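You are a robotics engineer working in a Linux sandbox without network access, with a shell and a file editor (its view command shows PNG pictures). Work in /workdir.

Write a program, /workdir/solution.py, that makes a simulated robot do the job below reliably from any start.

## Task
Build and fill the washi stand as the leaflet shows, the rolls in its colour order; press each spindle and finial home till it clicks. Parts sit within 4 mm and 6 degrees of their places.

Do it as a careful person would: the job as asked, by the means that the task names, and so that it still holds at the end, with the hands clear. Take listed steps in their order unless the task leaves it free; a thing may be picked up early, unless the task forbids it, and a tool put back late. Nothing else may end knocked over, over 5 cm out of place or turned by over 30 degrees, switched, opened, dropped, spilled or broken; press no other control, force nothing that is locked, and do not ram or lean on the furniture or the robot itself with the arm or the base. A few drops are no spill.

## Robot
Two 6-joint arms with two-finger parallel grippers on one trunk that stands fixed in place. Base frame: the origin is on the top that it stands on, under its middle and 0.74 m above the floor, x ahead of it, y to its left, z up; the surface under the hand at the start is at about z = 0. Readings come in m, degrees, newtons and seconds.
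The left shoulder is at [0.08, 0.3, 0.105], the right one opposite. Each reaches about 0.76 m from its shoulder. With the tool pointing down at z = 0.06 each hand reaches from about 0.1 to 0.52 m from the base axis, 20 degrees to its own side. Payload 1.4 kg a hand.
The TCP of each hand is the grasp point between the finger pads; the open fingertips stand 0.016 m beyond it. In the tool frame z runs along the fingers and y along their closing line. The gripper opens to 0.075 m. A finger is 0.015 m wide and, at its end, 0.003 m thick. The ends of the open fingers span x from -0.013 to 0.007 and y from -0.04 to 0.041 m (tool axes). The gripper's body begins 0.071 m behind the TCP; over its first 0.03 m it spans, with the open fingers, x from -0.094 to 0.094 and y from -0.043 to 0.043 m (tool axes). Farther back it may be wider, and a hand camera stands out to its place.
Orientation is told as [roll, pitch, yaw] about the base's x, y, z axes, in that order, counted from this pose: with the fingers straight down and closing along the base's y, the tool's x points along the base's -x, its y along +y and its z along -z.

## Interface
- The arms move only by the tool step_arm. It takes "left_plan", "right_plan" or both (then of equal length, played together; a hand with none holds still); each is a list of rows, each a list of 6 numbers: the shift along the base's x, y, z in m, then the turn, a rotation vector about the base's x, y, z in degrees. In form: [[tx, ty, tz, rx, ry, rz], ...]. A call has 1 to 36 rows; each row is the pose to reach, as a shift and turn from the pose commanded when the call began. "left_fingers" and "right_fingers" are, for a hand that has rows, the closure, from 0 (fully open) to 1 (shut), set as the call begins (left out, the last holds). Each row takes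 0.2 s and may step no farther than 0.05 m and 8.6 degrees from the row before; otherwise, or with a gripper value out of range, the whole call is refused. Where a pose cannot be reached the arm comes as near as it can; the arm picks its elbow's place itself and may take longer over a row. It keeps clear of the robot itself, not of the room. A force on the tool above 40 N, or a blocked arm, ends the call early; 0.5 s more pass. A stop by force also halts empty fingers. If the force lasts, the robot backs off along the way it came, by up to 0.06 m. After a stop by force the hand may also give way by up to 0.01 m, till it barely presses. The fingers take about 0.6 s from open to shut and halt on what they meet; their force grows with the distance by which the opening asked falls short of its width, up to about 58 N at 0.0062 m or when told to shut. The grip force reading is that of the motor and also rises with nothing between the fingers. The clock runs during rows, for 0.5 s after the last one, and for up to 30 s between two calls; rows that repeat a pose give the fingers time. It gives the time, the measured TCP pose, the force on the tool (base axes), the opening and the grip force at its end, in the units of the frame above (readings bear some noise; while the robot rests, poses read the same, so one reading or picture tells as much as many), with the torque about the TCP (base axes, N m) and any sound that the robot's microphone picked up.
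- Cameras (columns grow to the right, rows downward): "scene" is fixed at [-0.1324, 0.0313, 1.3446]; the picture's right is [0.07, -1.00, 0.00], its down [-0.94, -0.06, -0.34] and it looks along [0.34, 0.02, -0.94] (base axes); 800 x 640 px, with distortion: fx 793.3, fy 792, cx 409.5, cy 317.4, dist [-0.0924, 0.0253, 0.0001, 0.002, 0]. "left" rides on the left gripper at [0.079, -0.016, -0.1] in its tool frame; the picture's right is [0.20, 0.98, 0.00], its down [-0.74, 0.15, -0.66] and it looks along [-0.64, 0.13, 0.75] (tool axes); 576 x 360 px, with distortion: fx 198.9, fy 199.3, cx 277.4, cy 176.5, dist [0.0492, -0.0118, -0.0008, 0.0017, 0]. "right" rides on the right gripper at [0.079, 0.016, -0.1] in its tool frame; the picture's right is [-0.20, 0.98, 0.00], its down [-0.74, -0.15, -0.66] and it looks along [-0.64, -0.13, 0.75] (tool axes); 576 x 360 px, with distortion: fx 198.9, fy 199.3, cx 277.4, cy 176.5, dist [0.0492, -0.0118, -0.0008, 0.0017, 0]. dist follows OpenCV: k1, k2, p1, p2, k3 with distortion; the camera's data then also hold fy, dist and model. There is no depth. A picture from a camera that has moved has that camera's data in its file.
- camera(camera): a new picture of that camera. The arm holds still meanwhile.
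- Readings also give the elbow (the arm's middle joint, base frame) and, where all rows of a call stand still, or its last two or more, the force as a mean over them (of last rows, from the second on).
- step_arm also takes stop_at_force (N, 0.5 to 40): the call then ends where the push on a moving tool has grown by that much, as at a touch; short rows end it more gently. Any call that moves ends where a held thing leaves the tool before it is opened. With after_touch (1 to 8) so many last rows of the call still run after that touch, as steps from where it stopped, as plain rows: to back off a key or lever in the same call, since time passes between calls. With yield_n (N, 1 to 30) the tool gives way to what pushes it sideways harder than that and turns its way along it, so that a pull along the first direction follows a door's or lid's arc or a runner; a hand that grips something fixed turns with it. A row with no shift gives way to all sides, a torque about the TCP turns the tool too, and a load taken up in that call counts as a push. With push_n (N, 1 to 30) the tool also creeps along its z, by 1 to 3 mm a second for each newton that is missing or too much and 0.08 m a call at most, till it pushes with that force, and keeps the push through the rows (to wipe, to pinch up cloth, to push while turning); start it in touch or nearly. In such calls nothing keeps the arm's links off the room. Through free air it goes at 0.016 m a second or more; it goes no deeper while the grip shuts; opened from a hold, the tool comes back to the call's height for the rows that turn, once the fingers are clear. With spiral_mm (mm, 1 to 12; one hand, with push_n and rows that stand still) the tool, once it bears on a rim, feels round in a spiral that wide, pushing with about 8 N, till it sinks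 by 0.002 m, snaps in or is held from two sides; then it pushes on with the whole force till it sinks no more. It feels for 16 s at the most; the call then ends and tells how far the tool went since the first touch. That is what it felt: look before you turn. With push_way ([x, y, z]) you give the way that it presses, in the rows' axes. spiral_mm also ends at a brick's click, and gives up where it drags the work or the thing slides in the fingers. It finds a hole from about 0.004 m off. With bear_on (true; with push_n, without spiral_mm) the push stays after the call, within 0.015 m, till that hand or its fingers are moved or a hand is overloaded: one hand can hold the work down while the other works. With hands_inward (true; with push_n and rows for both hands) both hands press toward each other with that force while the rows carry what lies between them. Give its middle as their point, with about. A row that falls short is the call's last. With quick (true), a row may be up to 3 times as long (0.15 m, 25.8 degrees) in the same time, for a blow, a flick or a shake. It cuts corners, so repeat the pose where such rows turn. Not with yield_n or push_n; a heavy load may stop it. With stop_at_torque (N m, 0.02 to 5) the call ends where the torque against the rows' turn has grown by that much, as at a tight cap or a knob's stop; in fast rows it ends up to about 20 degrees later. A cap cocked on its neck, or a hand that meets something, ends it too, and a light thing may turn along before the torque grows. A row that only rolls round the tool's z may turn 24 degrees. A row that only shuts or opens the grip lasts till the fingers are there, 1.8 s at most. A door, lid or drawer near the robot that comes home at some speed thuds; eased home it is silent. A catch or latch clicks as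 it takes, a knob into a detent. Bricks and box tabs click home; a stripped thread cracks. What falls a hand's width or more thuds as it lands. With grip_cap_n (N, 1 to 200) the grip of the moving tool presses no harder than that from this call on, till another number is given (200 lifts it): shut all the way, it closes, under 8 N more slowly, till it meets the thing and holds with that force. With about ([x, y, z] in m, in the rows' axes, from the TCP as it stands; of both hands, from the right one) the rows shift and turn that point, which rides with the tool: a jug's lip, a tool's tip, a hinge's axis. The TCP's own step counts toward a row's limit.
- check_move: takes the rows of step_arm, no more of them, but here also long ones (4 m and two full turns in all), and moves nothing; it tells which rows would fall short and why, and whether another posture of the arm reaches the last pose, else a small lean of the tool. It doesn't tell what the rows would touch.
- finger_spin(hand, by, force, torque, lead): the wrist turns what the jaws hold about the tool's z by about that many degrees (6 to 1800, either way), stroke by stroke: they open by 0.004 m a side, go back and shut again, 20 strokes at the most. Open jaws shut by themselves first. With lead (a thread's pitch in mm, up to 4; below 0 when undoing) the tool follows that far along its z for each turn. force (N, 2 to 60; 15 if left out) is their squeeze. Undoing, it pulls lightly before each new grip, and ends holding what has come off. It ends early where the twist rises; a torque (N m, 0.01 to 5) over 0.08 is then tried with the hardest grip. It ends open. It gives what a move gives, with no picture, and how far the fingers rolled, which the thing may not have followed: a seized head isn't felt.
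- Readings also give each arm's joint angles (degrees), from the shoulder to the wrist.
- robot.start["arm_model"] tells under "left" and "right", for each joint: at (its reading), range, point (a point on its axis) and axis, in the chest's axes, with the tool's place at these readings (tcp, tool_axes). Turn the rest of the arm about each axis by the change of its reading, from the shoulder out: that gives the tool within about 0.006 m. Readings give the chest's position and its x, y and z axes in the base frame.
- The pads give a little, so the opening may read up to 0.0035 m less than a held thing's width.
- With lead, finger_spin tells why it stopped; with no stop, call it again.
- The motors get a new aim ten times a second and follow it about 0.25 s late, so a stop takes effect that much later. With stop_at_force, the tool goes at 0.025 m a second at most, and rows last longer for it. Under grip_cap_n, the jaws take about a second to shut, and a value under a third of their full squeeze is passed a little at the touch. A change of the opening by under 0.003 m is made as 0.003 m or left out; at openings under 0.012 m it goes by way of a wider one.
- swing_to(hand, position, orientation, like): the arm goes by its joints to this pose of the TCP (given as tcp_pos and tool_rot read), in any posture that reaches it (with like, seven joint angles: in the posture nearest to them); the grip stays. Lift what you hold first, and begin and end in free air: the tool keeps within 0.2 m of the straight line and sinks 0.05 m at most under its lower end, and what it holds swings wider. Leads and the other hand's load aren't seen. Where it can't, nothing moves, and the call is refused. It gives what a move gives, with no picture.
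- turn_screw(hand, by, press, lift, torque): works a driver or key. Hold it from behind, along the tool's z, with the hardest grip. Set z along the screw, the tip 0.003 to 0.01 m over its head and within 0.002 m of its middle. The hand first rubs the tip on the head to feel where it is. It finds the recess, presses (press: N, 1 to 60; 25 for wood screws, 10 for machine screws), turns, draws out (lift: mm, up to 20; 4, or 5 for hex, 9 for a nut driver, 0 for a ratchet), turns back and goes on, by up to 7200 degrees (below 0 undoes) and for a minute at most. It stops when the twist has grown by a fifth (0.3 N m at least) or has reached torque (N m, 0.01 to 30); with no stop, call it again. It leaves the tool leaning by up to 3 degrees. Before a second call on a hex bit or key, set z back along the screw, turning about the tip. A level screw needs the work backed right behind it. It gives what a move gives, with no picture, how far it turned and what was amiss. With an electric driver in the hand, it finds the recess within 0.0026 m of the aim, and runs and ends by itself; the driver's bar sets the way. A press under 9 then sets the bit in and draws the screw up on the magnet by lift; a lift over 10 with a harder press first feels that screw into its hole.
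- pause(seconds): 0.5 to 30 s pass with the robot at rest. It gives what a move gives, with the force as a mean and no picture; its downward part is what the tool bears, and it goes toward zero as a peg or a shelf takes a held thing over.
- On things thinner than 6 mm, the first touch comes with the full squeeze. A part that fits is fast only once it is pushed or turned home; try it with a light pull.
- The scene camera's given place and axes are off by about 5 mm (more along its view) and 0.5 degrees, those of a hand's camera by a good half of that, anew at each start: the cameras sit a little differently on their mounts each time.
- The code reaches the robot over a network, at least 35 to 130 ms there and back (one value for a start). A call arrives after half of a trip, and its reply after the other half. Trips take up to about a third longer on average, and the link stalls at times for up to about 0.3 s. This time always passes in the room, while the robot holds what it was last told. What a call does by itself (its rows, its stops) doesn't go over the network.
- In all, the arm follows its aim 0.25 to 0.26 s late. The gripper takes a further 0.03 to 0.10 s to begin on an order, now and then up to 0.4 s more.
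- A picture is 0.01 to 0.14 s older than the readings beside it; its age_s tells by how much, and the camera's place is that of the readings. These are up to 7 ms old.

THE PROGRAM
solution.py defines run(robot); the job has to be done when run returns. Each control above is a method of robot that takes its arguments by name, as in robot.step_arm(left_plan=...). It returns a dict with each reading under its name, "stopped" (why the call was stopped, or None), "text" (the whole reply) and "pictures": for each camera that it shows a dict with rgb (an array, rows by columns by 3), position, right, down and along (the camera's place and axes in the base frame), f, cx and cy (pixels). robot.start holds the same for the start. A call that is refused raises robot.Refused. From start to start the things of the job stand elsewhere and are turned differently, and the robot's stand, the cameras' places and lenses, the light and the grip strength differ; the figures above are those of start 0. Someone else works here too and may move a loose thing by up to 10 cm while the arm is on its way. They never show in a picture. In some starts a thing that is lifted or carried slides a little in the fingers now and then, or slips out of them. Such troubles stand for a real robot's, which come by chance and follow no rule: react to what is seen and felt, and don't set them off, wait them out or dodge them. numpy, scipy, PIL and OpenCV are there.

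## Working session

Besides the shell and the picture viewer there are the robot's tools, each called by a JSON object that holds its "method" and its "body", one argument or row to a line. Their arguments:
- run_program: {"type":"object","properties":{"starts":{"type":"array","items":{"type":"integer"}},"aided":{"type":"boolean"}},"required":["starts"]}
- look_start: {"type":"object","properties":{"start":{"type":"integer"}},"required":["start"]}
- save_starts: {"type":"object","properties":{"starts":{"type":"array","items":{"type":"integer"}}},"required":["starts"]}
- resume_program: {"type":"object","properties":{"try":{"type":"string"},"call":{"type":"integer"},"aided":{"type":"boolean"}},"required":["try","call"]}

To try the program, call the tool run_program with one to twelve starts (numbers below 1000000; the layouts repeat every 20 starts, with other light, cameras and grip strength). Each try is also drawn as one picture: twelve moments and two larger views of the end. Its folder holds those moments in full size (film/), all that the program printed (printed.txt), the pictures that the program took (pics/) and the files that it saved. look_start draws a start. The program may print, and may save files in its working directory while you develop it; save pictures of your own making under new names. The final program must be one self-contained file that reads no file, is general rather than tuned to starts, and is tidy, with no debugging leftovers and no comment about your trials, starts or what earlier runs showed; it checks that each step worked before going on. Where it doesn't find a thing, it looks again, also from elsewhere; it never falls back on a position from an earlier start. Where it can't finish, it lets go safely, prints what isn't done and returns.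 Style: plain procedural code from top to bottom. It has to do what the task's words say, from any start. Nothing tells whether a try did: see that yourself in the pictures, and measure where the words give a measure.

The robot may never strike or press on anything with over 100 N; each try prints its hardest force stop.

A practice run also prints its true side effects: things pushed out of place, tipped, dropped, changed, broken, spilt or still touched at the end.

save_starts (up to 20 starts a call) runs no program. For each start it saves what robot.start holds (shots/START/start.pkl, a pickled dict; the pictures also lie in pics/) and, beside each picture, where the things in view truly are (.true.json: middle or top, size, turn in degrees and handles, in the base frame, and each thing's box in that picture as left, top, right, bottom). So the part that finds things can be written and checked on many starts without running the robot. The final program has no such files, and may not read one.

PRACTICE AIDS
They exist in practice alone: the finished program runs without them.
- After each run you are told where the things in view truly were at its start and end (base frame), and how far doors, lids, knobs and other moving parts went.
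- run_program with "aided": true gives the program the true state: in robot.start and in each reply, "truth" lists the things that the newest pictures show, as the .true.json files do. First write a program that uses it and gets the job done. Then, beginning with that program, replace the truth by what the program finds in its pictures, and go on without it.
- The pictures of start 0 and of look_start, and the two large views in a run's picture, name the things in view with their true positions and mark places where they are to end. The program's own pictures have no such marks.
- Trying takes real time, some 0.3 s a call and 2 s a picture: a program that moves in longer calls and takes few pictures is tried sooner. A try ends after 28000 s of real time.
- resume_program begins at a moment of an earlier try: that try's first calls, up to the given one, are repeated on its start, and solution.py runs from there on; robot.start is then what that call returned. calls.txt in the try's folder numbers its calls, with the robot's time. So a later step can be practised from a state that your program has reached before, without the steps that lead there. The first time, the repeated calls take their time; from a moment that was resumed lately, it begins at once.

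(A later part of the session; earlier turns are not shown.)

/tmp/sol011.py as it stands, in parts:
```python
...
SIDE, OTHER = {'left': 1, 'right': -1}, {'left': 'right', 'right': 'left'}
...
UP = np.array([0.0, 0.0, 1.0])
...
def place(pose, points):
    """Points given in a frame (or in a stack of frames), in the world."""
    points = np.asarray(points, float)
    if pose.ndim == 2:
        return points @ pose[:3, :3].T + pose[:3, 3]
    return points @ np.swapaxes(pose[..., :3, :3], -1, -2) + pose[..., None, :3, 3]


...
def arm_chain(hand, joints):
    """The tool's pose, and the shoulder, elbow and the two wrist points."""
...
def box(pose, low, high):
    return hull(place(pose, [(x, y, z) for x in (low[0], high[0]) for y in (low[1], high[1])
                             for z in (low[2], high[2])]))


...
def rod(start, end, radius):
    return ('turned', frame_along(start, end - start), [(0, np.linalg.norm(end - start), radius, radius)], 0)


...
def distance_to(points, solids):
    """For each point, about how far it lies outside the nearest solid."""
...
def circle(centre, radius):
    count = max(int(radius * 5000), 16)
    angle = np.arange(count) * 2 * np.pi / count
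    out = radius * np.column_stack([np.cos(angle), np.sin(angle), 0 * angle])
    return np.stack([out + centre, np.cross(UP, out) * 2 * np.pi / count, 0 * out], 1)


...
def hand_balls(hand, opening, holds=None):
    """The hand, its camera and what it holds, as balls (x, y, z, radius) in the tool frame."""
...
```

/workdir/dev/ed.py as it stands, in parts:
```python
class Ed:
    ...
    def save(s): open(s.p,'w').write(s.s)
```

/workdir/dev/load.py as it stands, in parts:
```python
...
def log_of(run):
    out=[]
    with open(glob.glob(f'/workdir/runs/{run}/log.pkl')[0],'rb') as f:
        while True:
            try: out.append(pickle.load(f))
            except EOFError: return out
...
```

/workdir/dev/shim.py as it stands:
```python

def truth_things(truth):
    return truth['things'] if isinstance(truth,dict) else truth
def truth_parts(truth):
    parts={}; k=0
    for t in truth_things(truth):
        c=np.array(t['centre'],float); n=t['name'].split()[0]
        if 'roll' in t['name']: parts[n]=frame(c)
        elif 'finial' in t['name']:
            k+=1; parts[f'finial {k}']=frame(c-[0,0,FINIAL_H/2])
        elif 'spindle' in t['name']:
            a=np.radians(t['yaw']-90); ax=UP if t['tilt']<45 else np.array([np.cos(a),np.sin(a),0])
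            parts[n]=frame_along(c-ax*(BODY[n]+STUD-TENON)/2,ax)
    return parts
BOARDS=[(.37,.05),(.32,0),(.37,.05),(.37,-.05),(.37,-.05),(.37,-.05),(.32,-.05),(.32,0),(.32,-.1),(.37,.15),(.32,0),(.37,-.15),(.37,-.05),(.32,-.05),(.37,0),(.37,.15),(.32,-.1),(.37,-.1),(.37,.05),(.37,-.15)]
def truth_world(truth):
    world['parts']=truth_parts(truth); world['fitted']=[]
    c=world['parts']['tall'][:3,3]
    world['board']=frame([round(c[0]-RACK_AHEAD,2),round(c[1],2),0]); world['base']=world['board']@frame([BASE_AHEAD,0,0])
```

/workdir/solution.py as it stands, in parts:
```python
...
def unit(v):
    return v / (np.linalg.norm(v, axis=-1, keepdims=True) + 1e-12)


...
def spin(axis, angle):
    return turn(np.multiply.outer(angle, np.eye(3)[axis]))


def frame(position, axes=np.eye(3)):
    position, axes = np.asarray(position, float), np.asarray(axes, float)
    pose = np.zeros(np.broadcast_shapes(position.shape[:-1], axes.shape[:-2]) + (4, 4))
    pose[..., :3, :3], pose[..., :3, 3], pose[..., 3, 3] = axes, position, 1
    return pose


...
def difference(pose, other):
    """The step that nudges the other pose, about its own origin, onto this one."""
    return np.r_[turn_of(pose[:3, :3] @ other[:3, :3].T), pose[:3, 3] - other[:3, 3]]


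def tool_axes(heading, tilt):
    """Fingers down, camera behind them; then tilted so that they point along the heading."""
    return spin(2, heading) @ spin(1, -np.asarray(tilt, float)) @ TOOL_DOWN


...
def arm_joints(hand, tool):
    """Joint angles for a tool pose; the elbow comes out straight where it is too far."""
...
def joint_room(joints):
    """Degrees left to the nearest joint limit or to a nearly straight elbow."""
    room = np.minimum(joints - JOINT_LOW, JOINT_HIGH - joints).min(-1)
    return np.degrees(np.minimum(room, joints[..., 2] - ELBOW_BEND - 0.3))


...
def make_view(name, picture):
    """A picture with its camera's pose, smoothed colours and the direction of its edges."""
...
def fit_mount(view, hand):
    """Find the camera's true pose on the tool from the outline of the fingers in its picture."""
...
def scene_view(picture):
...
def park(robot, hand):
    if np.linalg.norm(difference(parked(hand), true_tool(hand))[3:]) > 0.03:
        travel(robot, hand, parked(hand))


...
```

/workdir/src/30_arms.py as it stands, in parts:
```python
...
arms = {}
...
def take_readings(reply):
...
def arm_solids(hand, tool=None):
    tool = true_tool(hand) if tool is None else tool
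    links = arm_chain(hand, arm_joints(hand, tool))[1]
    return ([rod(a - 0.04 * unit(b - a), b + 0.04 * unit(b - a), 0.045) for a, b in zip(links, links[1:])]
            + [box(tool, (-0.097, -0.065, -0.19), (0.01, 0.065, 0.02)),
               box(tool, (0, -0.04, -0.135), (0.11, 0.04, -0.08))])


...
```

```bash
cd /workdir; cat dev/load.py dev/rec.py dev/trace.py dev/rp.py dev/ed.py dev/build.sh; ls runs | tail -12
```

```text
import pickle,time,sys,glob,json
for f in sorted(glob.glob('/workdir/src/[0-9]*.py')): exec(compile(open(f).read(),f,'exec'))
np.set_printoptions(precision=3,suppress=True,linewidth=160)
def start_of(s): return pickle.load(open(f'/workdir/shots/{s}/start.pkl','rb'))
def grid(ims,n):
    ims=list(ims)
    while len(ims)%n: ims.append(ims[0]*0)
    return np.vstack([np.hstack(ims[i:i+n]) for i in range(0,len(ims),n)])[:,:,::-1]
exec(open('/workdir/dev/rec.py').read())
np.set_printoptions(precision=2)
def log_of(run):
    out=[]
    with open(glob.glob(f'/workdir/runs/{run}/log.pkl')[0],'rb') as f:
        while True:
            try: out.append(pickle.load(f))
            except EOFError: return out
exec(open('/workdir/dev/shim.py').read())
_L={}
def state(run,n):
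    """the program's knowledge just after call n of a run (needs dev/rp.py or the run's own state.pkl); gives the view if it was a picture"""
    if run not in _L:
        import os
        p=f'/workdir/runs/{run}/state.pkl'
        if os.path.exists(p):
            S={}
            with open(p,'rb') as f:
                while True:
                    try: k,x=pickle.load(f); S[k]=x
                    except EOFError: break
        else: S=pickle.load(open(f'/tmp/state_{run}.pkl','rb'))
        _L[run]=log_of(run),S
    L,S=_L[run]; v,w,a=copy.deepcopy(S[n]); world.clear(); world.update(w); arms.clear(); arms.update(a)
    if v is None: return None
    view=make_view(v['name'],L[n][2]['pictures'][v['name']]); view.update(v); return add_colours(view)
def drawn(v,scale=2,names=None):
    eye=v['camera'][:3,3]
    im=overlay(v,visible_edges(v,np.vstack([board_outline(world['board']),stand_outline(eye)]),table_solids()),scale,(0,255,0))
    for n,P in world['parts'].items():
        if n not in held_parts() and n not in world['fitted']:
            im=overlay(v,visible_edges(v,part_outline(n,P,eye),table_solids()),scale,(0,255,255),im)
    a=arms.get(v['name'])
    if a and a['holds']:
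        n,H=a['holds']; P=v['tool']@H
        im=overlay(v,visible_edges(dict(v,blockers=gripper_solids(v['tool'],a['opening'])),part_outline(n,P,eye),part_solids(n,P)),scale,(255,0,255),im)
    return im

import pickle, time, copy
np.set_printoptions(precision=1,suppress=True,linewidth=160)
class Rec:
    """records every reply so that a run can be replayed offline"""
    def __init__(s,robot):
        s.r=robot; s.start=robot.start; s.Refused=robot.Refused; s.f=open('log.pkl','wb'); s.n=0; pickle.dump(('start',{},robot.start),s.f)
    def __getattr__(s,name):
        def call(**kw):
            r=getattr(s.r,name)(**kw); s.n+=1; pickle.dump((name,kw,r),s.f); s.f.flush(); s.last=r
            if 'truth' in r and r['truth']: s.truth=r['truth']
            return r
        return call
def overlay(view,edges,scale=2,colour=(255,0,255),im=None):
    if im is None: im=cv2.resize(np.clip(view['image'],0,255).astype(np.uint8),None,fx=scale,fy=scale,interpolation=cv2.INTER_CUBIC)
    for u,v in project(view,edges[:,0]): cv2.circle(im,(int(round((u+.5)*scale-.5)),int(round((v+.5)*scale-.5))),1 if scale>2 else 0,colour,-1)
    return im

def _trace():
    import functools, builtins
    G=globals(); S={'robot':None}
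    def P(*a):
        if 'f' not in S: S['f']=open('/dev/null' if hasattr(type(S['robot']),'replays') else 'trace.txt','w')
        builtins.print(f"[{S['robot'].n if S['robot'] else 0}]",*a,flush=True,file=S['f'])
    def P2(*a): P('!!',*a); builtins.print(f"[{S['robot'].n if S['robot'] else 0}]",*a,flush=True)
    G['print']=P2; G['_S']=S
    def wrap(name,after):
        f=G[name]
        def g(*a,**k):
            S.setdefault('in',[]).append(name); t=time.process_time()
            try: r=f(*a,**k)
            finally: S['in'].pop(); S.setdefault('cpu',{}); S['cpu'][name]=S['cpu'].get(name,0)+time.process_time()-t
            after(r,*a,**k); return r
        G[name]=g
    mm=lambda v:(np.asarray(v)*1000).round(1)
    def fit_(r,view,*a):
        S['fit']=r; S.setdefault('fits',[]).append(r)
    wrap('fit',fit_)
    def sv(r,view,h): S['sv']=f"{S['fit']['count']}/{S['fit']['share']:.2f} {np.degrees(np.linalg.norm(S['fit']['step'][:3])):.1f}d {np.linalg.norm(S['fit']['step'][3:])*1000:.1f}mm"
    wrap('settle_view',sv)
    def fs(r,view,*a): S['st']=f"{r['count']}/{r['merit']:.2f}"
    wrap('fit_stand',fs)
    wrap('look',lambda v,robot,h:P('   look',h[0],S['sv'],'stand',S.get('st'),'' if v['settled'] else 'UNSETTLED'))
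    wrap('follow_stand',lambda r,v:r and P('STAND MOVED',mm(world['base'][:2,3])))
    def pm(m,name,*a,**k):
        P(' plan',name,f"{m['merit']:.2f}",*([m['hand'],'at',mm(middle_of(name,world['parts'][name])),'ax',world['parts'][name][:3,2].round(2).tolist(),f"lean {np.degrees(np.arctan2(*(-world['parts'][name][:3,2]@m['tool'][:3,[0,2]]))):.0f} w{m['width']*1000:.0f} o{m['opening']*1000:.0f}",'RELAY' if m['rest'] is not None else ''] if 'hand' in m else []))
    wrap('plan_move',pm)
    def fr(r,view,name,*a):
        if not any(x in S['in'] for x in ('spot_parts',)): P(f"   refit {r['score']:.0f} m{r['merit']:.2f} c{r['colour']:.2f}",mm(r['step'][3:]))
    wrap('fit_resting',fr)
    wrap('spot_parts',lambda r,v,names,c,reach,odd=False,m=():names and P('   spot',v['name'],'odd' if odd else '',r if len(r)<9 else len(r),'missing',missing_parts()))
    def mh(r,view,h,d=1):
        a,b=S['fits'][-2:]; H=arms[h]['holds'][1]; P(f"   hold {a['count']} m{a['merit']:.2f}/{b['merit']:.2f} s{a['share']:.2f} shift",None if r is None else round(r*1000,1))
    wrap('measure_hold',mh)
    wrap('feel_round',lambda r,robot,h,rad:P('  feel',rad,'off',mm((true_tool(h)@arms[h]['holds'][1])[:3,3]-place_of(arms[h]['holds'][0])[0][:3,3])))
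    def sk(r,robot,h,height,force):
        name,H=arms[h]['holds']; T=true_tool(h)@H
        P('  sink',f'{height*1000:.0f} short {r*1000:.1f}','off',mm(T[:3,3]-place_of(name)[0][:3,3]),'F',arms[h]['force'])
    wrap('sink',sk)
    wrap('press',lambda r,robot,h:P('  press',world['clicked'],f"lever {wrist_lever(h,true_tool(h),place_of(arms[h]['holds'][0])[0][:3,3]):.3f} h {off_place(h)[2]*1000:.1f} F",S.get('F'),'after',arms[h]['force']))
    def st(r,robot,h,*a,**k):
        if 'press' in S['in'] and (r.get('heard') or arms[h]['force'][2]>28): S['F']=arms[h]['force']
        if r.get('heard') or r['stopped']: P('  HEARD' if r.get('heard') else '  STOP',r.get('heard'),r['stopped'],S['in'])
    wrap('step',st)
    def ip(r,view,name): P(f"   in place {name} {bool(r)} {S['fit']['count']} m{S['fit']['merit']:.2f}",mm(S['fit']['step'][3:]),f"c{S.get('cm',0):.2f}")
    wrap('colour_match',lambda r,*a:S.update(cm=r))
    wrap('is_in_place',ip)
    wrap('close_on',lambda r,robot,h,name,tool,w:P('  gripped',name,arms[h]['opening'],'off',mm(difference(tool,true_tool(h))[3:])))
    wrap('route',lambda *a:None); wrap('best_take',lambda r,n,p:None)
    wrap('add_part',lambda r,robot,name:P('DONE',name,'t',round(time.process_time())))
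    run0=G['run']
    def run(robot):
        S['robot']=robot=robot if hasattr(type(robot),'replays') else Rec(robot)
        try: run0(robot)
        finally: P('cpu',{k:round(v) for k,v in S['cpu'].items() if v>3},round(time.process_time()))
    G['run']=run
_trace()
"""replay a run with the solution that made it; keeps the state at the measure_hold / chosen calls"""
import sys,io,contextlib,glob,pickle,copy
sys.path.insert(0,'/workdir/dev')
def replay(sol,run,stop,hooks=None,quiet=True):
    G={}; exec(compile(open(sol).read(),sol,'exec'),G)
    def log_of(run):
        out=[]
        with open(glob.glob(f'/workdir/runs/{run}/log.pkl')[0],'rb') as f:
            while True:
                try: out.append(pickle.load(f))
                except EOFError: return out
    G['log_of']=log_of; exec(open('/workdir/dev/play.py').read(),G)
    robot=G['Play'](run,stop)
    for name,h in (hooks or {}).items():
        def mk(f,h):
            def g(*a,**k):
                r=f(*a,**k); h(G,robot.n,r,*a); return r
            return g
        G[name]=mk(G[name],h)
    with contextlib.redirect_stdout(io.StringIO()) if quiet else contextlib.nullcontext():
        try: G['run'](robot)
        except G['Done'] as e: G['why']=str(e)
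    return G
if __name__=='__main__':
    # usage: rp.py sol run stop  -> /tmp/state_<run>.pkl with every look's view and state
    S={}
    def keep(G,n,r,*a):
        v=a[0] if isinstance(a[0],dict) else r
        S[n]=({k:x for k,x in v.items() if k in ('name','camera','blockers','focal','centre','lens','tool','settled')},copy.deepcopy(G['world']),copy.deepcopy(G['arms']))
    def keep2(G,n,r,*a): S[n]=(None,copy.deepcopy(G['world']),copy.deepcopy(G['arms']))
    G=replay(sys.argv[1],sys.argv[2],int(sys.argv[3]),{'look':keep,'measure_hold':keep,'step':keep2,'scene_view':lambda G,n,r,*a:keep(G,n,r,r)}); print(G.get('why'))
    pickle.dump(S,open(f'/tmp/state_{sys.argv[2]}.pkl','wb'))
class Ed:
    def __init__(s,p): s.p='/workdir/src/'+p; s.s=open(s.p).read()
    def rep(s,a,b):
        assert s.s.count(a)==1,(s.s.count(a),a); s.s=s.s.replace(a,b); s.save(); return s
    def cut(s,a,b,new=''):
        i=s.s.index(a); j=s.s.index(b,i+1) if b else len(s.s); s.s=s.s[:i]+new+s.s[j:]; s.save(); return s
    def save(s): open(s.p,'w').write(s.s)
cd /workdir; cat src/*.py dev/rec.py dev/trace.py $@ > solution.py; python3 -m pyflakes solution.py 2>/dev/null | head; python3 -c "import runpy; runpy.run_path('solution.py')"
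008_start0
008_start17
009_start0
009_start17
010_start0
010_start17
011_start1
011_start13
011_start16
011_start19
011_start6
011_start7
```

```bash
cd /workdir; export OMP_NUM_THREADS=1 OPENBLAS_NUM_THREADS=1; cat > /tmp/a.py <<'E'
exec(open('dev/load.py').read())
for run,n in [('011_start1',441),('011_start7',284),('011_start13',396),('011_start13',527)]:
    L=log_of(run)
    for k in range(n-2,n+1):
        name,kw,r=L[k]
        print('==',run,k,name,{a:(np.round(b,4).tolist()[-2:] if 'plan' in a else b) for a,b in kw.items()})
        print('   ',' | '.join(l for l in r['text'].split('\n') if not any(w in l for w in ('chest','elbow','ft_torque','grasp_force')))[:700])
E
python3 /tmp/a.py
```

```text
== 011_start1 439 step_arm {'right_plan': [[-0.0021, -0.0018, -0.0162, -0.4253, -0.4999, 0.4329], [-0.0021, -0.0018, -0.0162, -0.4253, -0.4999, 0.4329]]}
    t: 687.4 | left_tcp_pos: [0.2462, 0.3498, 0.1558] | left_tool_rot: [-0.1, -19.8, 14.5] | left_wrist_force: [0.9, -0.2, 1.2] | left_width: 0.0749 | left_joint angles: [-15.1, -25.5, 0.0, 117.0, 68.7, 89.8, -0.5] | right_tcp_pos: [0.0237, -0.1402, 0.0598] | right_tool_rot: [-1.2, 27.8, -13.6] | right_wrist_force: [0.6, 0.3, 1.1] | right_width: 0.0586 | right_joint angles: [60.3, -18.6, 0.0, 144.7, 63.5, 63.8, 71.3] | right hand out of reach, approached as far as the arm can: row 1 (row 1: the arm would meet the robot's body; short by 0.016 m and 1.0 degrees) | right joints allow a turn about the tool's z of: [20.0, -90.0]
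== 011_start1 440 step_arm {'right_plan': [[-0.0021, -0.0018, -0.0161, -0.4299, -0.5034, 0.4285], [-0.0021, -0.0018, -0.0161, -0.4299, -0.5034, 0.4285]]}
    t: 688.1 | left_tcp_pos: [0.2462, 0.3498, 0.1558] | left_tool_rot: [-0.1, -19.8, 14.5] | left_wrist_force: [0.1, 0.3, 2.0] | left_width: 0.0749 | left_joint angles: [-15.1, -25.5, 0.0, 117.0, 68.7, 89.8, -0.5] | right_tcp_pos: [0.0236, -0.1402, 0.0598] | right_tool_rot: [-1.2, 27.8, -13.6] | right_wrist_force: [-0.1, -0.1, 0.7] | right_width: 0.0586 | right_joint angles: [60.3, -18.6, 0.0, 144.7, 63.5, 63.8, 71.3] | right hand out of reach, approached as far as the arm can: row 1 (row 1: the arm would meet the robot's body; short by 0.016 m and 1.0 degrees) | right joints allow a turn about the tool's z of: [20.0, -90.0]
== 011_start1 441 step_arm {'right_plan': [[-0.0021, -0.0021, -0.0342, -0.461, -0.4919, 0.424], [-0.0021, -0.0021, -0.0342, -0.461, -0.4919, 0.424]]}
    t: 688.9 | left_tcp_pos: [0.2461, 0.3498, 0.1558] | left_tool_rot: [-0.1, -19.8, 14.5] | left_wrist_force: [1.4, -0.8, 0.9] | left_width: 0.0749 | left_joint angles: [-15.1, -25.5, 0.0, 117.0, 68.7, 89.8, -0.5] | right_tcp_pos: [0.0236, -0.1402, 0.0598] | right_tool_rot: [-1.2, 27.8, -13.6] | right_wrist_force: [0.5, -0.3, 1.5] | right_width: 0.0586 | right_joint angles: [60.3, -18.6, 0.0, 144.7, 63.5, 63.8, 71.3] | right hand out of reach, approached as far as the arm can: row 1 (row 1: the arm would meet the robot's body; short by 0.017 m and 0.0 degrees) | right joints allow a turn about the tool's z of: [20.0, -90.0]
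== 011_start7 282 step_arm {'left_plan': [[0.0011, 0.003, -0.0098, -0.1311, 0.8214, 0.0505], [0.0011, 0.003, -0.0098, -0.1311, 0.8214, 0.0505]]}
    t: 445.7 | left_tcp_pos: [0.1457, -0.1671, 0.0599] | left_tool_rot: [-2.8, 26.2, 165.3] | left_wrist_force: [-1.6, -0.5, 2.1] | left_width: 0.0587 | left_joint angles: [93.3, 41.4, 0.0, 71.5, 64.5, 116.2, -101.4] | left hand out of reach, approached as far as the arm can: row 1 (row 1: the arm would meet the robot's body; short by 0.01 m and 1.0 degrees) | right_tcp_pos: [0.2289, -0.3502, 0.1575] | right_tool_rot: [1.2, -19.8, -18.9] | right_wrist_force: [0.0, -0.1, -0.6] | right_width: 0.0745 | right_joint angles: [-17.6, -29.1, 0.0, 118.5, 70.7, 89.2, 1.2] | left joints allow a turn about the tool's z of: [10.0, -10.0]
== 011_start7 283 step_arm {'left_plan': [[0.0011, 0.003, -0.0099, -0.1171, 0.8227, 0.0539], [0.0011, 0.003, -0.0099, -0.1171, 0.8227, 0.0539]]}
    t: 446.5 | left_tcp_pos: [0.1457, -0.1671, 0.0599] | left_tool_rot: [-2.8, 26.2, 165.3] | left_wrist_force: [-0.5, -1.0, 1.5] | left_width: 0.0587 | left_joint angles: [93.3, 41.4, 0.0, 71.5, 64.5, 116.2, -101.4] | left hand out of reach, approached as far as the arm can: row 1 (row 1: the arm would meet the robot's body; short by 0.011 m and 1.0 degrees) | right_tcp_pos: [0.2289, -0.3502, 0.1575] | right_tool_rot: [1.2, -19.8, -18.9] | right_wrist_force: [-0.9, 0.3, 0.1] | right_width: 0.0745 | right_joint angles: [-17.6, -29.1, 0.0, 118.5, 70.7, 89.2, 1.2] | left joints allow a turn about the tool's z of: [10.0, -10.0]
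== 011_start7 284 step_arm {'left_plan': [[0.0013, 0.0039, -0.028, -0.1065, 0.8237, 0.057], [0.0013, 0.0039, -0.028, -0.1065, 0.8237, 0.057]]}
    t: 447.3 | left_tcp_pos: [0.1457, -0.1671, 0.0599] | left_tool_rot: [-2.8, 26.2, 165.3] | left_wrist_force: [-0.8, -1.1, 2.4] | left_width: 0.0587 | left_joint angles: [93.3, 41.4, 0.0, 71.5, 64.5, 116.2, -101.4] | left hand out of reach, approached as far as the arm can: row 1 (row 1: the arm would meet the robot's body; short by 0.015 m and 0.0 degrees) | right_tcp_pos: [0.2289, -0.3502, 0.1575] | right_tool_rot: [1.2, -19.8, -18.9] | right_wrist_force: [0.2, -0.5, -0.2] | right_width: 0.0745 | right_joint angles: [-17.6, -29.1, 0.0, 118.5, 70.7, 89.2, 1.2] | left joints allow a turn about the tool's z of: [10.0, -10.0]
== 011_start13 394 step_arm {'right_plan': [[0.0002, -0.0009, -0.0085, -0.3265, 0.2683, 0.1451], [0.0002, -0.0009, -0.0085, -0.3265, 0.2683, 0.1451]]}
    t: 576.1 | left_tcp_pos: [0.2321, 0.3286, 0.1657] | left_tool_rot: [2.3, -22.2, 8.1] | left_wrist_force: [1.2, -0.3, -0.1] | left_width: 0.0749 | left_joint angles: [-7.1, -31.2, 0.0, 117.9, 71.1, 92.6, 0.9] | right_tcp_pos: [0.1499, 0.2448, 0.0585] | right_tool_rot: [-14.3, -35.0, 150.8] | right_wrist_force: [0.2, 0.3, 0.4] | right_width: 0.0587 | right_joint angles: [76.1, 46.6, 0.0, 58.1, 49.5, 61.9, -63.7] | right hand out of reach, approached as far as the arm can: row 1 (row 1: the arm would meet the other arm; short by 0.009 m and 0.0 degrees) | right joints allow a turn about the tool's z of: [0.0, -50.0]
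== 011_start13 395 step_arm {'right_plan': [[0.0002, -0.0009, -0.0085, -0.3423, 0.2641, 0.1452], [0.0002, -0.0009, -0.0085, -0.3423, 0.2641, 0.1452]]}
    t: 576.9 | left_tcp_pos: [0.2321, 0.3286, 0.1657] | left_tool_rot: [2.3, -22.2, 8.1] | left_wrist_force: [0.5, -0.3, 0.6] | left_width: 0.0749 | left_joint angles: [-7.1, -31.2, 0.0, 117.9, 71.1, 92.6, 0.9] | right_tcp_pos: [0.1499, 0.2448, 0.0585] | right_tool_rot: [-14.2, -35.0, 150.8] | right_wrist_force: [-0.7, -0.3, 0.9] | right_width: 0.0587 | right_joint angles: [76.1, 46.6, 0.0, 58.1, 49.5, 61.9, -63.7] | right hand out of reach, approached as far as the arm can: row 1 (row 1: the arm would meet the other arm; short by 0.008 m and 0.0 degrees) | right joints allow a turn about the tool's z of: [0.0, -50.0]
== 011_start13 396 step_arm {'right_plan': [[0.0019, 0.0011, -0.0264, -0.2921, 0.2149, 0.0887], [0.0019, 0.0011, -0.0264, -0.2921, 0.2149, 0.0887]]}
    t: 577.6 | left_tcp_pos: [0.2321, 0.3286, 0.1657] | left_tool_rot: [2.3, -22.2, 8.1] | left_wrist_force: [0.3, -0.8, -0.8] | left_width: 0.0749 | left_joint angles: [-7.1, -31.2, 0.0, 117.9, 71.1, 92.6, 0.9] | right_tcp_pos: [0.1499, 0.2448, 0.0585] | right_tool_rot: [-14.2, -35.0, 150.8] | right_wrist_force: [-0.6, -0.2, 0.5] | right_width: 0.0587 | right_joint angles: [76.1, 46.6, 0.0, 58.1, 49.5, 61.9, -63.7] | right hand out of reach, approached as far as the arm can: row 1 (row 1: the arm would meet the other arm; short by 0.014 m and 0.0 degrees) | right joints allow a turn about the tool's z of: [0.0, -50.0]
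== 011_start13 525 step_arm {'right_plan': [[-0.0051, 0.0176, -0.0758, -2.4552, 6.6495, -23.8718], [-0.0051, 0.0176, -0.0758, -2.4552, 6.6495, -23.8718]]}
    t: 777.0 | left_tcp_pos: [0.2325, 0.3258, 0.1674] | left_tool_rot: [2.6, -22.8, 8.8] | left_wrist_force: [1.0, -0.7, 0.2] | left_width: 0.0436 | left_joint angles: [-5.5, -31.5, 0.0, 117.7, 71.2, 93.9, 3.0] | right_tcp_pos: [0.1577, -0.2419, 0.1188] | right_tool_rot: [-1.6, -13.1, 37.3] | right_wrist_force: [-0.3, -0.1, -0.5] | right_width: 0.0497 | right_joint angles: [33.1, -38.7, 0.0, 130.6, 75.0, 90.6, -4.1] | right hand out of reach, approached as far as the arm can: row 1 (row 1: the arm would meet the robot's body; short by 0.016 m and 5.0 degrees) | right joints allow a turn about the tool's z of: [120.0, -110.0]
== 011_start13 526 step_arm {'right_plan': [[-0.0051, 0.0176, -0.0758, -2.4597, 6.6512, -23.8774], [-0.0051, 0.0176, -0.0758, -2.4597, 6.6512, -23.8774]]}
    t: 777.7 | left_tcp_pos: [0.2325, 0.3258, 0.1674] | left_tool_rot: [2.6, -22.8, 8.8] | left_wrist_force: [0.0, 0.8, -0.1] | left_width: 0.0436 | left_joint angles: [-5.5, -31.5, 0.0, 117.7, 71.2, 93.9, 3.0] | right_tcp_pos: [0.1577, -0.2419, 0.1188] | right_tool_rot: [-1.6, -13.1, 37.3] | right_wrist_force: [0.3, 0.3, 0.4] | right_width: 0.0497 | right_joint angles: [33.1, -38.7, 0.0, 130.6, 75.0, 90.6, -4.1] | right hand out of reach, approached as far as the arm can: row 1 (row 1: the arm would meet the robot's body; short by 0.015 m and 5.0 degrees) | right joints allow a turn about the tool's z of: [120.0, -110.0]
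== 011_start13 527 step_arm {'right_plan': [[-0.0052, 0.0175, -0.0938, -2.4694, 6.6577, -23.8828], [-0.0052, 0.0175, -0.0938, -2.4694, 6.6577, -23.8828]]}
    t: 778.5 | left_tcp_pos: [0.2325, 0.3258, 0.1674] | left_tool_rot: [2.6, -22.8, 8.8] | left_wrist_force: [0.3, -0.6, 0.1] | left_width: 0.0436 | left_joint angles: [-5.5, -31.5, 0.0, 117.7, 71.2, 93.9, 3.0] | right_tcp_pos: [0.1577, -0.2419, 0.1188] | right_tool_rot: [-1.6, -13.0, 37.3] | right_wrist_force: [1.2, 0.0, 0.5] | right_width: 0.0497 | right_joint angles: [33.1, -38.7, 0.0, 130.6, 75.0, 90.6, -4.1] | right hand out of reach, approached as far as the arm can: row 1 (row 1: the arm would meet the robot's body; short by 0.02 m and 5.0 degrees) | right joints allow a turn about the tool's z of: [120.0, -110.0]
```

```bash
cd /workdir; export OMP_NUM_THREADS=1 OPENBLAS_NUM_THREADS=1; cat > /tmp/a.py <<'E'
exec(open('dev/load.py').read())
import re,os
for d in sorted(glob.glob('runs/0*')):
    run=os.path.basename(d)
    if not os.path.exists(d+'/log.pkl'): continue
    try: L=log_of(run)
    except Exception as e: print(run,'bad'); continue
    last=None
    for k,(name,kw,r) in enumerate(L):
        for l in r.get('text','').split('\n'):
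            if 'out of reach' in l:
                h=l.split()[0]; why=re.findall(r'row \d+: ([^;]*); short by ([\d.]+) m and ([\d.]+)',l)
                key=(h,why[0][0] if why else l)
                if last and last[0]==key and k-last[1]<3: last=(key,k); continue
                last=(key,k)
                print(run,k,h,why[:1] or l,np.round(r[h+'_tcp_pos'],3).tolist(),r[h+'_tool_rot'],np.round(np.delete(r[h+'_joint angles'],2)).astype(int).tolist() if h+'_joint angles' in r else '')
E
python3 /tmp/a.py | cut -c1-220
```

```text
Traceback (most recent call last):
  File "/tmp/a.py", line 9, in <module>
    for k,(name,kw,r) in enumerate(L):
          ^^^^^^^^^^^
ValueError: too many values to unpack (expected 3)
```

```bash
cd /workdir; export OMP_NUM_THREADS=1 OPENBLAS_NUM_THREADS=1; sed -i 's/for k,(name,kw,r) in enumerate(L):/for k,e in enumerate(L):\n        if len(e)!=3: break\n        name,kw,r=e/' /tmp/a.py; python3 /tmp/a.py | cut -c1-220; grep -h "^ *[0-9]* *check_move" runs/*/calls.txt | wc -l
```

```text
011_start1 435 right [("the arm would meet the robot's body", '0.015', '1.0')] [0.024, -0.14, 0.06] [-1.2, 27.8, -13.6] [60, -19, 145, 64, 64, 71]
011_start13 390 right [('the arm would meet the other arm', '0.006', '0.0')] [0.15, 0.245, 0.059] [-14.3, -35.0, 150.8] [76, 47, 58, 50, 62, -64]
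011_start13 422 left [("the arm can't take that pose from this posture", '0.0', '4.0')] [0.221, -0.148, 0.08] [6.9, 31.4, -177.0] [85, 36, 78, 56, 121, -96]
011_start13 428 right [("the arm would meet the robot's body", '0.008', '5.0')] [0.197, -0.357, 0.082] [-5.0, 20.0, 92.1] [19, -33, 143, 70, 110, -74]
011_start13 517 right [("the arm would meet the robot's body", '0.015', '7.0')] [0.158, -0.242, 0.119] [-1.6, -13.0, 37.3] [33, -38, 130, 75, 91, -4]
011_start13 547 right [("the arm would meet the robot's body", '0.017', '7.0')] [0.16, -0.245, 0.119] [-1.3, -13.2, 37.4] [31, -39, 131, 75, 90, -6]
011_start19 372 right [("the arm would meet the robot's body", '0.013', '1.0')] [0.176, -0.318, 0.029] [-0.3, 15.7, 40.0] [12, -8, 140, 62, 98, -27]
011_start7 278 left [("the arm would meet the robot's body", '0.004', '0.0')] [0.146, -0.167, 0.06] [-2.8, 26.2, 165.3] [93, 41, 72, 65, 116, -101]
011_start7 401 left [("the arm would meet the robot's body", '0.01', '0.0')] [0.214, 0.214, 0.06] [-0.7, 29.1, -154.1] [71, -22, 148, 60, 119, -82]
0
```

```bash
cd /workdir; export OMP_NUM_THREADS=1 OPENBLAS_NUM_THREADS=1; cat > /tmp/a.py <<'E'
exec(open('dev/load.py').read())
for run,k,h in [('011_start1',435,'right'),('011_start13',390,'right'),('011_start13',428,'right'),('011_start13',517,'right'),('011_start13',547,'right'),('011_start19',372,'right'),('011_start7',278,'left'),('011_start7',401,'left')]:
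    r=log_of(run)[k][2]; take_readings(r); T=arms[h]['read']; B=hand_balls(h,arms[h]['opening'])
    links=arm_chain(h,arms[h]['joints'])[1]; o=OTHER[h]
    S={'ownfoot':[rod(np.array([0.06,0.3*SIDE[h],0]),np.array([0.06,0.3*SIDE[h],0.14]),0.048)],'otherfoot':[rod(np.array([0.06,0.3*SIDE[o],0]),np.array([0.06,0.3*SIDE[o],0.14]),0.048)],
       'upper':[rod(links[0],links[1],0.045)],'mast':[rod(0 * UP, 0.04 * UP, 0.05),rod(0 * UP, 0.09 * UP, 0.04), rod(0 * UP, np.array([-0.1, 0, 0.7]), 0.03)],'other':arm_solids(o,arms[o]['read'])}
    P=place(T,B[:,:3]); out=[]
    for n,s in S.items():
        d=distance_to(P,s)-B[:,3]
        if d.min()<0.08: out.append(f'{n} {d.min()*1000:.0f} {np.round(B[d.argmin(),:3]*1000).astype(int).tolist()} at {np.round(P[d.argmin()]*1000).astype(int).tolist()}')
    print(run,k,h,*out,sep='\n    ')
E
python3 /tmp/a.py; python3 - <<'E'
from PIL import Image
im=Image.open('/workdir/start0/pics/000_scene.png'); print(im.size); im.crop((100,380,800,640)).save('/tmp/c.png')
E
```

```text
011_start1
    435
    right
    ownfoot 49 [-53, -51, -68] at [88, -207, 96]
    upper 40 [-44, -47, -86] at [90, -203, 117]
    mast 58 [6, 32, 19] at [17, -106, 46]
011_start13
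    390
    right
    otherfoot 26 [-91, -1, -59] at [107, 253, 158]
    other 7 [-94, -47, -105] at [149, 268, 205]
011_start13
    428
    right
    ownfoot 31 [-53, 51, -68] at [138, -288, 124]
    upper 22 [-53, 51, -68] at [138, -288, 124]
011_start13
    517
    right
    ownfoot 41 [86, 17, -106] at [61, -291, 203]
    upper -17 [86, 17, -106] at [61, -291, 203]
011_start13
    547
    right
    ownfoot 40 [86, 17, -106] at [63, -295, 202]
    upper -18 [86, 17, -106] at [63, -295, 202]
011_start19
    372
    right
    ownfoot 8 [86, 17, -106] at [123, -339, 154]
    upper -2 [86, 17, -106] at [123, -339, 154]
011_start7
    278
    left
    otherfoot 48 [6, 54, -70] at [108, -217, 123]
    mast 63 [-94, -47, -105] at [29, -93, 115]
    other 49 [6, 54, -70] at [108, -217, 123]
011_start7
    401
    left
    ownfoot 47 [-73, -51, -67] at [106, 216, 83]
    upper 38 [-56, -47, -105] at [104, 211, 125]
(800, 640)
```

View /tmp/c.png

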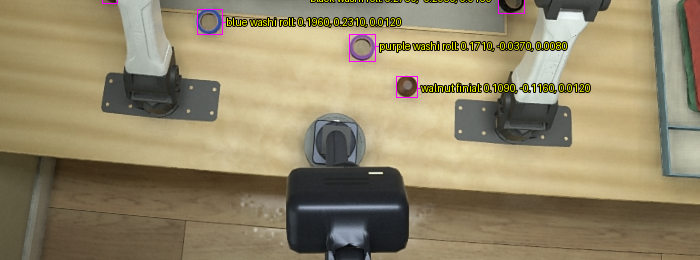

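```bash
cd /workdir; cp solution.py /tmp/sol_011.py; cat > dev/probe.py <<'E'

def run(robot):
    import pickle,time
    take_readings(robot.start)
    for hand in SIDE:
        fit_mount(make_view(hand, robot.start['pictures'][hand]), hand)
    scene_view(robot.start['pictures']['scene'])
    for hand in SIDE: park(robot,hand)
    rng=np.random.default_rng(1); out=[]; t0=time.time()
    while time.time()-t0<420:
        hand=rng.choice(['left','right']); s=SIDE[hand]
        centre=np.array([(0.06,0.3*s),(0.06,0.3*s),(0.06,-0.3*s),(0,0)][rng.integers(4)])
        a=rng.uniform(-2,2); r=rng.uniform(0.05,0.22)
        p=np.r_[centre+r*np.array([np.cos(a),np.sin(a)]),rng.uniform(0.01,0.13)]
        T=frame(p,tool_axes(rng.uniform(-np.pi,np.pi),rng.uniform(-0.7,1.0))@spin(0,rng.normal()*0.1))
        if joint_room(arm_joints(hand,T))<4: continue
        B=hand_balls(hand,0.06)
        if (place(T,B[:,:3])[:,2]-B[:,3]).min()<0: continue
        # come in from outside
        ok=False
        for _ in range(10):
            d=unit(np.r_[np.cos(a),np.sin(a),0]*rng.uniform(0,1)+[rng.uniform(0,1),0,rng.uniform(0,1)])
            H=frame(0.12*d)@T
            if (joint_room(arm_joints(hand,np.array([frame(k*d)@T for k in (0.03,0.06,0.09,0.12)])))>3).all(): ok=True; break
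        if not ok: continue
        j0=arms[hand]['joints']; j1=arm_joints(hand,H); mid=np.radians([0,10,90,70,0,0]); m0=mid.copy(); m0[0]=j0[0]; m1=mid.copy(); m1[0]=j1[0]*0.6; m1[3:]=j1[3:]
        way=np.vstack([np.linspace(j0,m0,3)[1:],np.linspace(m0,m1,6)[1:],np.linspace(m1,j1,5)[1:]])
        poses=list(arm_chain(hand,way)[0])+[T]; o=arms[hand]['read']
        rows=[np.r_[P[:3,3]-o[:3,3],np.degrees(difference(P,o)[:3])].tolist() for P in poses]
        try: rep=robot.check_move(**{hand+'_plan':rows})
        except robot.Refused as e: rep={'text':'REFUSED '+str(e)}
        out.append((hand,H,T,len(rows),rep['text'],{h:arms[h]['read'] for h in SIDE}))
        if len(out)<5: print(rep)
    pickle.dump(out,open('probe.pkl','wb')); print(len(out))
E
cat src/*.py dev/probe.py > solution.py
```

```text
(no output)
```

{"method": "run_program", "body": {
  "starts": [0]
}}

```text
start 0: the program ran to its end; ended at 238 s after 2906 calls; force stops 0; side effects: none; picture: runs/012_start0/film.png
truly, at the start (base frame, m): pink washi roll middle [0.393, 0.138, 0.015], turned 109.0 degrees; red washi roll middle [0.471, 0.395, 0.013], turned 11.0 degrees; orange washi roll middle [0.357, -0.281, 0.015], turned 11.0 degrees; yellow washi roll middle [0.27, 0.222, 0.015], turned 132.0 degrees; green washi roll middle [0.494, -0.128, 0.015], turned -5.0 degrees; teal washi roll middle [0.398, -0.024, 0.015], turned -98.0 degrees; blue washi roll middle [0.196, 0.231, 0.012], turned -16.0 degrees; purple washi roll middle [0.171, -0.037, 0.008], turned -93.0 degrees; black washi roll middle [0.273, -0.295, 0.013], turned 31.0 degrees; white washi roll middle [0.459, 0.241, 0.015], turned -8.0 degrees; short beech spindle middle [0.433, -0.133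, 0.02], turned -89.0 degrees; walnut finial middle [0.237, 0.409, 0.012], turned -144.0 degrees; medium beech spindle middle [0.375, 0.254, 0.02], turned -164.0 degrees; walnut finial middle [0.109, -0.116, 0.012], turned 28.0 degrees; tall beech spindle middle [0.475, 0.05, 0.06], turned 90.0 degrees; walnut finial middle [0.37, -0.111, 0.019], turned 83.0 degrees
truly, at the end (base frame, m): pink washi roll middle [0.393, 0.138, 0.015], turned 109.0 degrees; red washi roll middle [0.471, 0.395, 0.013], turned 11.0 degrees; orange washi roll middle [0.357, -0.281, 0.015], turned 11.0 degrees; yellow washi roll middle [0.27, 0.222, 0.015], turned 132.0 degrees; green washi roll middle [0.494, -0.128, 0.015], turned -5.0 degrees; teal washi roll middle [0.398, -0.024, 0.015], turned -98.0 degrees; blue washi roll middle [0.196, 0.231, 0.012], turned -16.0 degrees; purple washi roll middle [0.171, -0.037, 0.008], turned -93.0 degrees; black washi roll middle [0.273, -0.295, 0.013], turned 31.0 degrees; white washi roll middle [0.459, 0.241, 0.015], turned -8.0 degrees; short beech spindle middle [0.433, -0.133, 0.02], turned -89.0 degrees; walnut finial middle [0.237, 0.409, 0.012], turned -144.0 degrees; medium beech spindle middle [0.375, 0.254, 0.02], turned -164.0 degrees; walnut finial middle [0.109, -0.116, 0.012], turned 28.0 degrees; tall beech spindle middle [0.475, 0.05, 0.06], turned 90.0 degrees; walnut finial middle [0.37, -0.111, 0.019], turned 83.0 degrees
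{'stopped': None, 'text': "left hand would fall short: row 12 (row 12: the arm would meet the robot's body; short by 0.054 m and 0.0 degrees; no clear posture reaches the last pose from here)", 'left hand would fall short': "row 12 (row 12: the arm would meet the robot's body; short by 0.054 m and 0.0 degrees; no clear posture reaches the last pose from here)", 'pictures': {}}
{'stopped': None, 'text': 'every row is in reach', 'every row is in reach': '', 'pictures': {}}
{'stopped': None, 'text': 'every row is in reach', 'every row is in reach': '', 'pictures': {}}
{'stopped': None, 'text': 'every row is in reach', 'every row is in reach': '', 'pictures': {}}
2904
```

```bash
cd /workdir; cp /tmp/sol_011.py solution.py; export OMP_NUM_THREADS=1 OPENBLAS_NUM_THREADS=1; cat > /tmp/pr.py <<'E'
exec(open('dev/load.py').read())
import re,collections
D=pickle.load(open('runs/012_start0/probe.pkl','rb'))
C=collections.Counter(); free=[]; edge=[]
for h,H,T,n,t,reads in D:
    if 'every row' in t: C['ok']+=1; free.append((h,T)); continue
    m=re.findall(r'row (\d+): ([^;]*); short by ([\d.]+) m and ([\d.]+)',t)
    if not m: C[t[:60]]+=1; continue
    row,why,sm,sd=m[0]; C[(int(row)==n,why)]+=1
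    if int(row)==n and 'meet' in why and 0.001<float(sm)<0.115 and float(sd)<1.5:
        edge.append((h,frame(unit(H[:3,3]-T[:3,3])*float(sm))@T,why,unit(H[:3,3]-T[:3,3])))
reads=D[0][-1]
if __name__=='__main__':
    print(C); print(len(free),len(edge))
    print(sorted(collections.Counter(re.findall(r'short by ([\d.]+) m',' '.join(d[4] for d in D if d[4].count('short by')==1 and f'row {d[3]}:' in d[4]))).items()))
E
python3 /tmp/pr.py
```

```text
Counter({'ok': 1464, (True, "the arm would meet the robot's body"): 1048, (False, "the arm would meet the robot's body"): 140, (False, 'joint 6 at its end (1 is at the shoulder)'): 127, (False, 'joint 4 at its end (1 is at the shoulder)'): 47, (True, 'the arm would meet the other arm'): 38, (False, 'the arm would meet the other arm'): 27, (False, 'joint 4, 6 at its end (1 is at the shoulder)'): 13})
1464 1066
[('0.004', 19), ('0.005', 13), ('0.006', 14), ('0.007', 11), ('0.008', 12), ('0.009', 12), ('0.01', 19), ('0.011', 15), ('0.012', 16), ('0.013', 16), ('0.014', 17), ('0.015', 15), ('0.016', 20), ('0.017', 12), ('0.018', 9), ('0.019', 14), ('0.02', 13), ('0.021', 12), ('0.022', 22), ('0.023', 12), ('0.024', 14), ('0.025', 26), ('0.026', 10), ('0.027', 18), ('0.028', 20), ('0.029', 11), ('0.03', 6), ('0.031', 19), ('0.032', 9), ('0.033', 16), ('0.034', 11), ('0.035', 17), ('0.036', 14), ('0.037', 11), ('0.038', 13), ('0.039', 15), ('0.04', 13), ('0.041', 16), ('0.042', 4), ('0.043', 5), ('0.044', 13), ('0.045', 16), ('0.046', 7), ('0.047', 11), ('0.048', 11), ('0.049', 8), ('0.05', 15), ('0.051', 11), ('0.052', 10), ('0.053', 17), ('0.054', 6), ('0.055', 9), ('0.056', 12), ('0.057', 12), ('0.058', 13), ('0.059', 7), ('0.06', 6), ('0.061', 9), ('0.062', 9), ('0.063', 8), ('0.064', 10), ('0.065', 8), ('0.066', 15), ('0.067',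 11), ('0.068', 7), ('0.069', 4), ('0.07', 12), ('0.071', 6), ('0.072', 7), ('0.073', 7), ('0.074', 8), ('0.075', 10), ('0.076', 7), ('0.077', 12), ('0.078', 7), ('0.079', 5), ('0.08', 3), ('0.081', 7), ('0.082', 3), ('0.083', 1), ('0.084', 12), ('0.085', 5), ('0.086', 9), ('0.087', 4), ('0.088', 6), ('0.089', 4), ('0.09', 8), ('0.091', 7), ('0.092', 3), ('0.093', 7), ('0.094', 5), ('0.095', 4), ('0.096', 1), ('0.097', 4), ('0.098', 8), ('0.099', 7), ('0.1', 4), ('0.101', 6), ('0.102', 1), ('0.103', 5), ('0.104', 5), ('0.105', 4), ('0.106', 4), ('0.107', 4), ('0.108', 5), ('0.109', 1), ('0.11', 3), ('0.111', 1), ('0.112', 3), ('0.113', 3), ('0.114', 2), ('0.115', 2), ('0.116', 4), ('0.117', 3), ('0.118', 1), ('0.119', 3), ('0.12', 1), ('0.121', 3), ('0.122', 1), ('0.123', 1), ('0.124', 1)]
```

```bash
cd /workdir; export OMP_NUM_THREADS=1 OPENBLAS_NUM_THREADS=1; cat > /tmp/b.py <<'E'
__name__='x'; exec(open('/tmp/pr.py').read())
def comps(h,T,op=0.075):
    B=hand_balls(h,op); links=arm_chain(h,arm_joints(h,T))[1]; o=OTHER[h]; P=place(T,B[:,:3])
    S={'ownfoot':[rod(np.array([0.06,0.3*SIDE[h],0]),np.array([0.06,0.3*SIDE[h],0.14]),0.048)],'otherfoot':[rod(np.array([0.06,0.3*SIDE[o],0]),np.array([0.06,0.3*SIDE[o],0.14]),0.048)],
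       'plates':[box(frame([0.06,y,0]),(-0.036,-0.1,0),(0.036,0.1,0.02)) for y in (0.3,-0.3)],
       'upper':[rod(links[0],links[1],0.045)],'mast':[rod(0 * UP, 0.04 * UP, 0.05),rod(0 * UP, 0.09 * UP, 0.04), rod(0 * UP, np.array([-0.1, 0, 0.7]), 0.03)],'other':arm_solids(o,reads[o])}
    out={}
    for n,s in S.items():
        d=distance_to(P,s)-B[:,3]; out[n]=(d.min(),B[d.argmin(),:3],P[d.argmin()])
    return out
R=[]
for h,T,why,d in edge:
    c=comps(h,T); n=min(c,key=lambda n:c[n][0]); R.append((n,c[n][0],why,c[n][1],c[n][2],h))
for n in ['ownfoot','otherfoot','plates','upper','mast','other']:
    v=np.array([r[1] for r in R if r[0]==n])*1000
    if len(v): print(n,len(v),np.percentile(v,[0,5,25,50,75,95,100]).round())
im=np.full((500,1500,3),255,np.uint8)
for n,d,why,b,p,h in R:
    c=cv2.applyColorMap(np.uint8([[np.clip((d+0.02)/0.1*255,0,255)]]),cv2.COLORMAP_JET)[0,0].tolist()
    cv2.circle(im,(int(250+b[0]*2000),int(350+b[2]*2000+np.random.randn()*4)),3,c,-1)
    cv2.circle(im,(int(500+abs(p[1])*1100),int(350-p[0]*1100)),2,c,-1)
    cv2.circle(im,(int(1000+abs(p[1])*1100),int(450-p[2]*1100)),2,c,-1)
cv2.imwrite('/tmp/c.png',im)
E
python3 /tmp/b.py
```

```text
ownfoot 108 [-13.  -9.   2.  10.  17.  24.  28.]
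otherfoot 8 [13. 13. 16. 23. 27. 32. 34.]
plates 120 [-4.  3. 14. 19. 25. 33. 40.]
upper 576 [-22. -17.  -6.   4.  12.  21.  43.]
mast 213 [-36. -18.  -9.  -2.   5.  21.  33.]
other 41 [-26. -15.  -4.   4.  12.  28.  31.]
```

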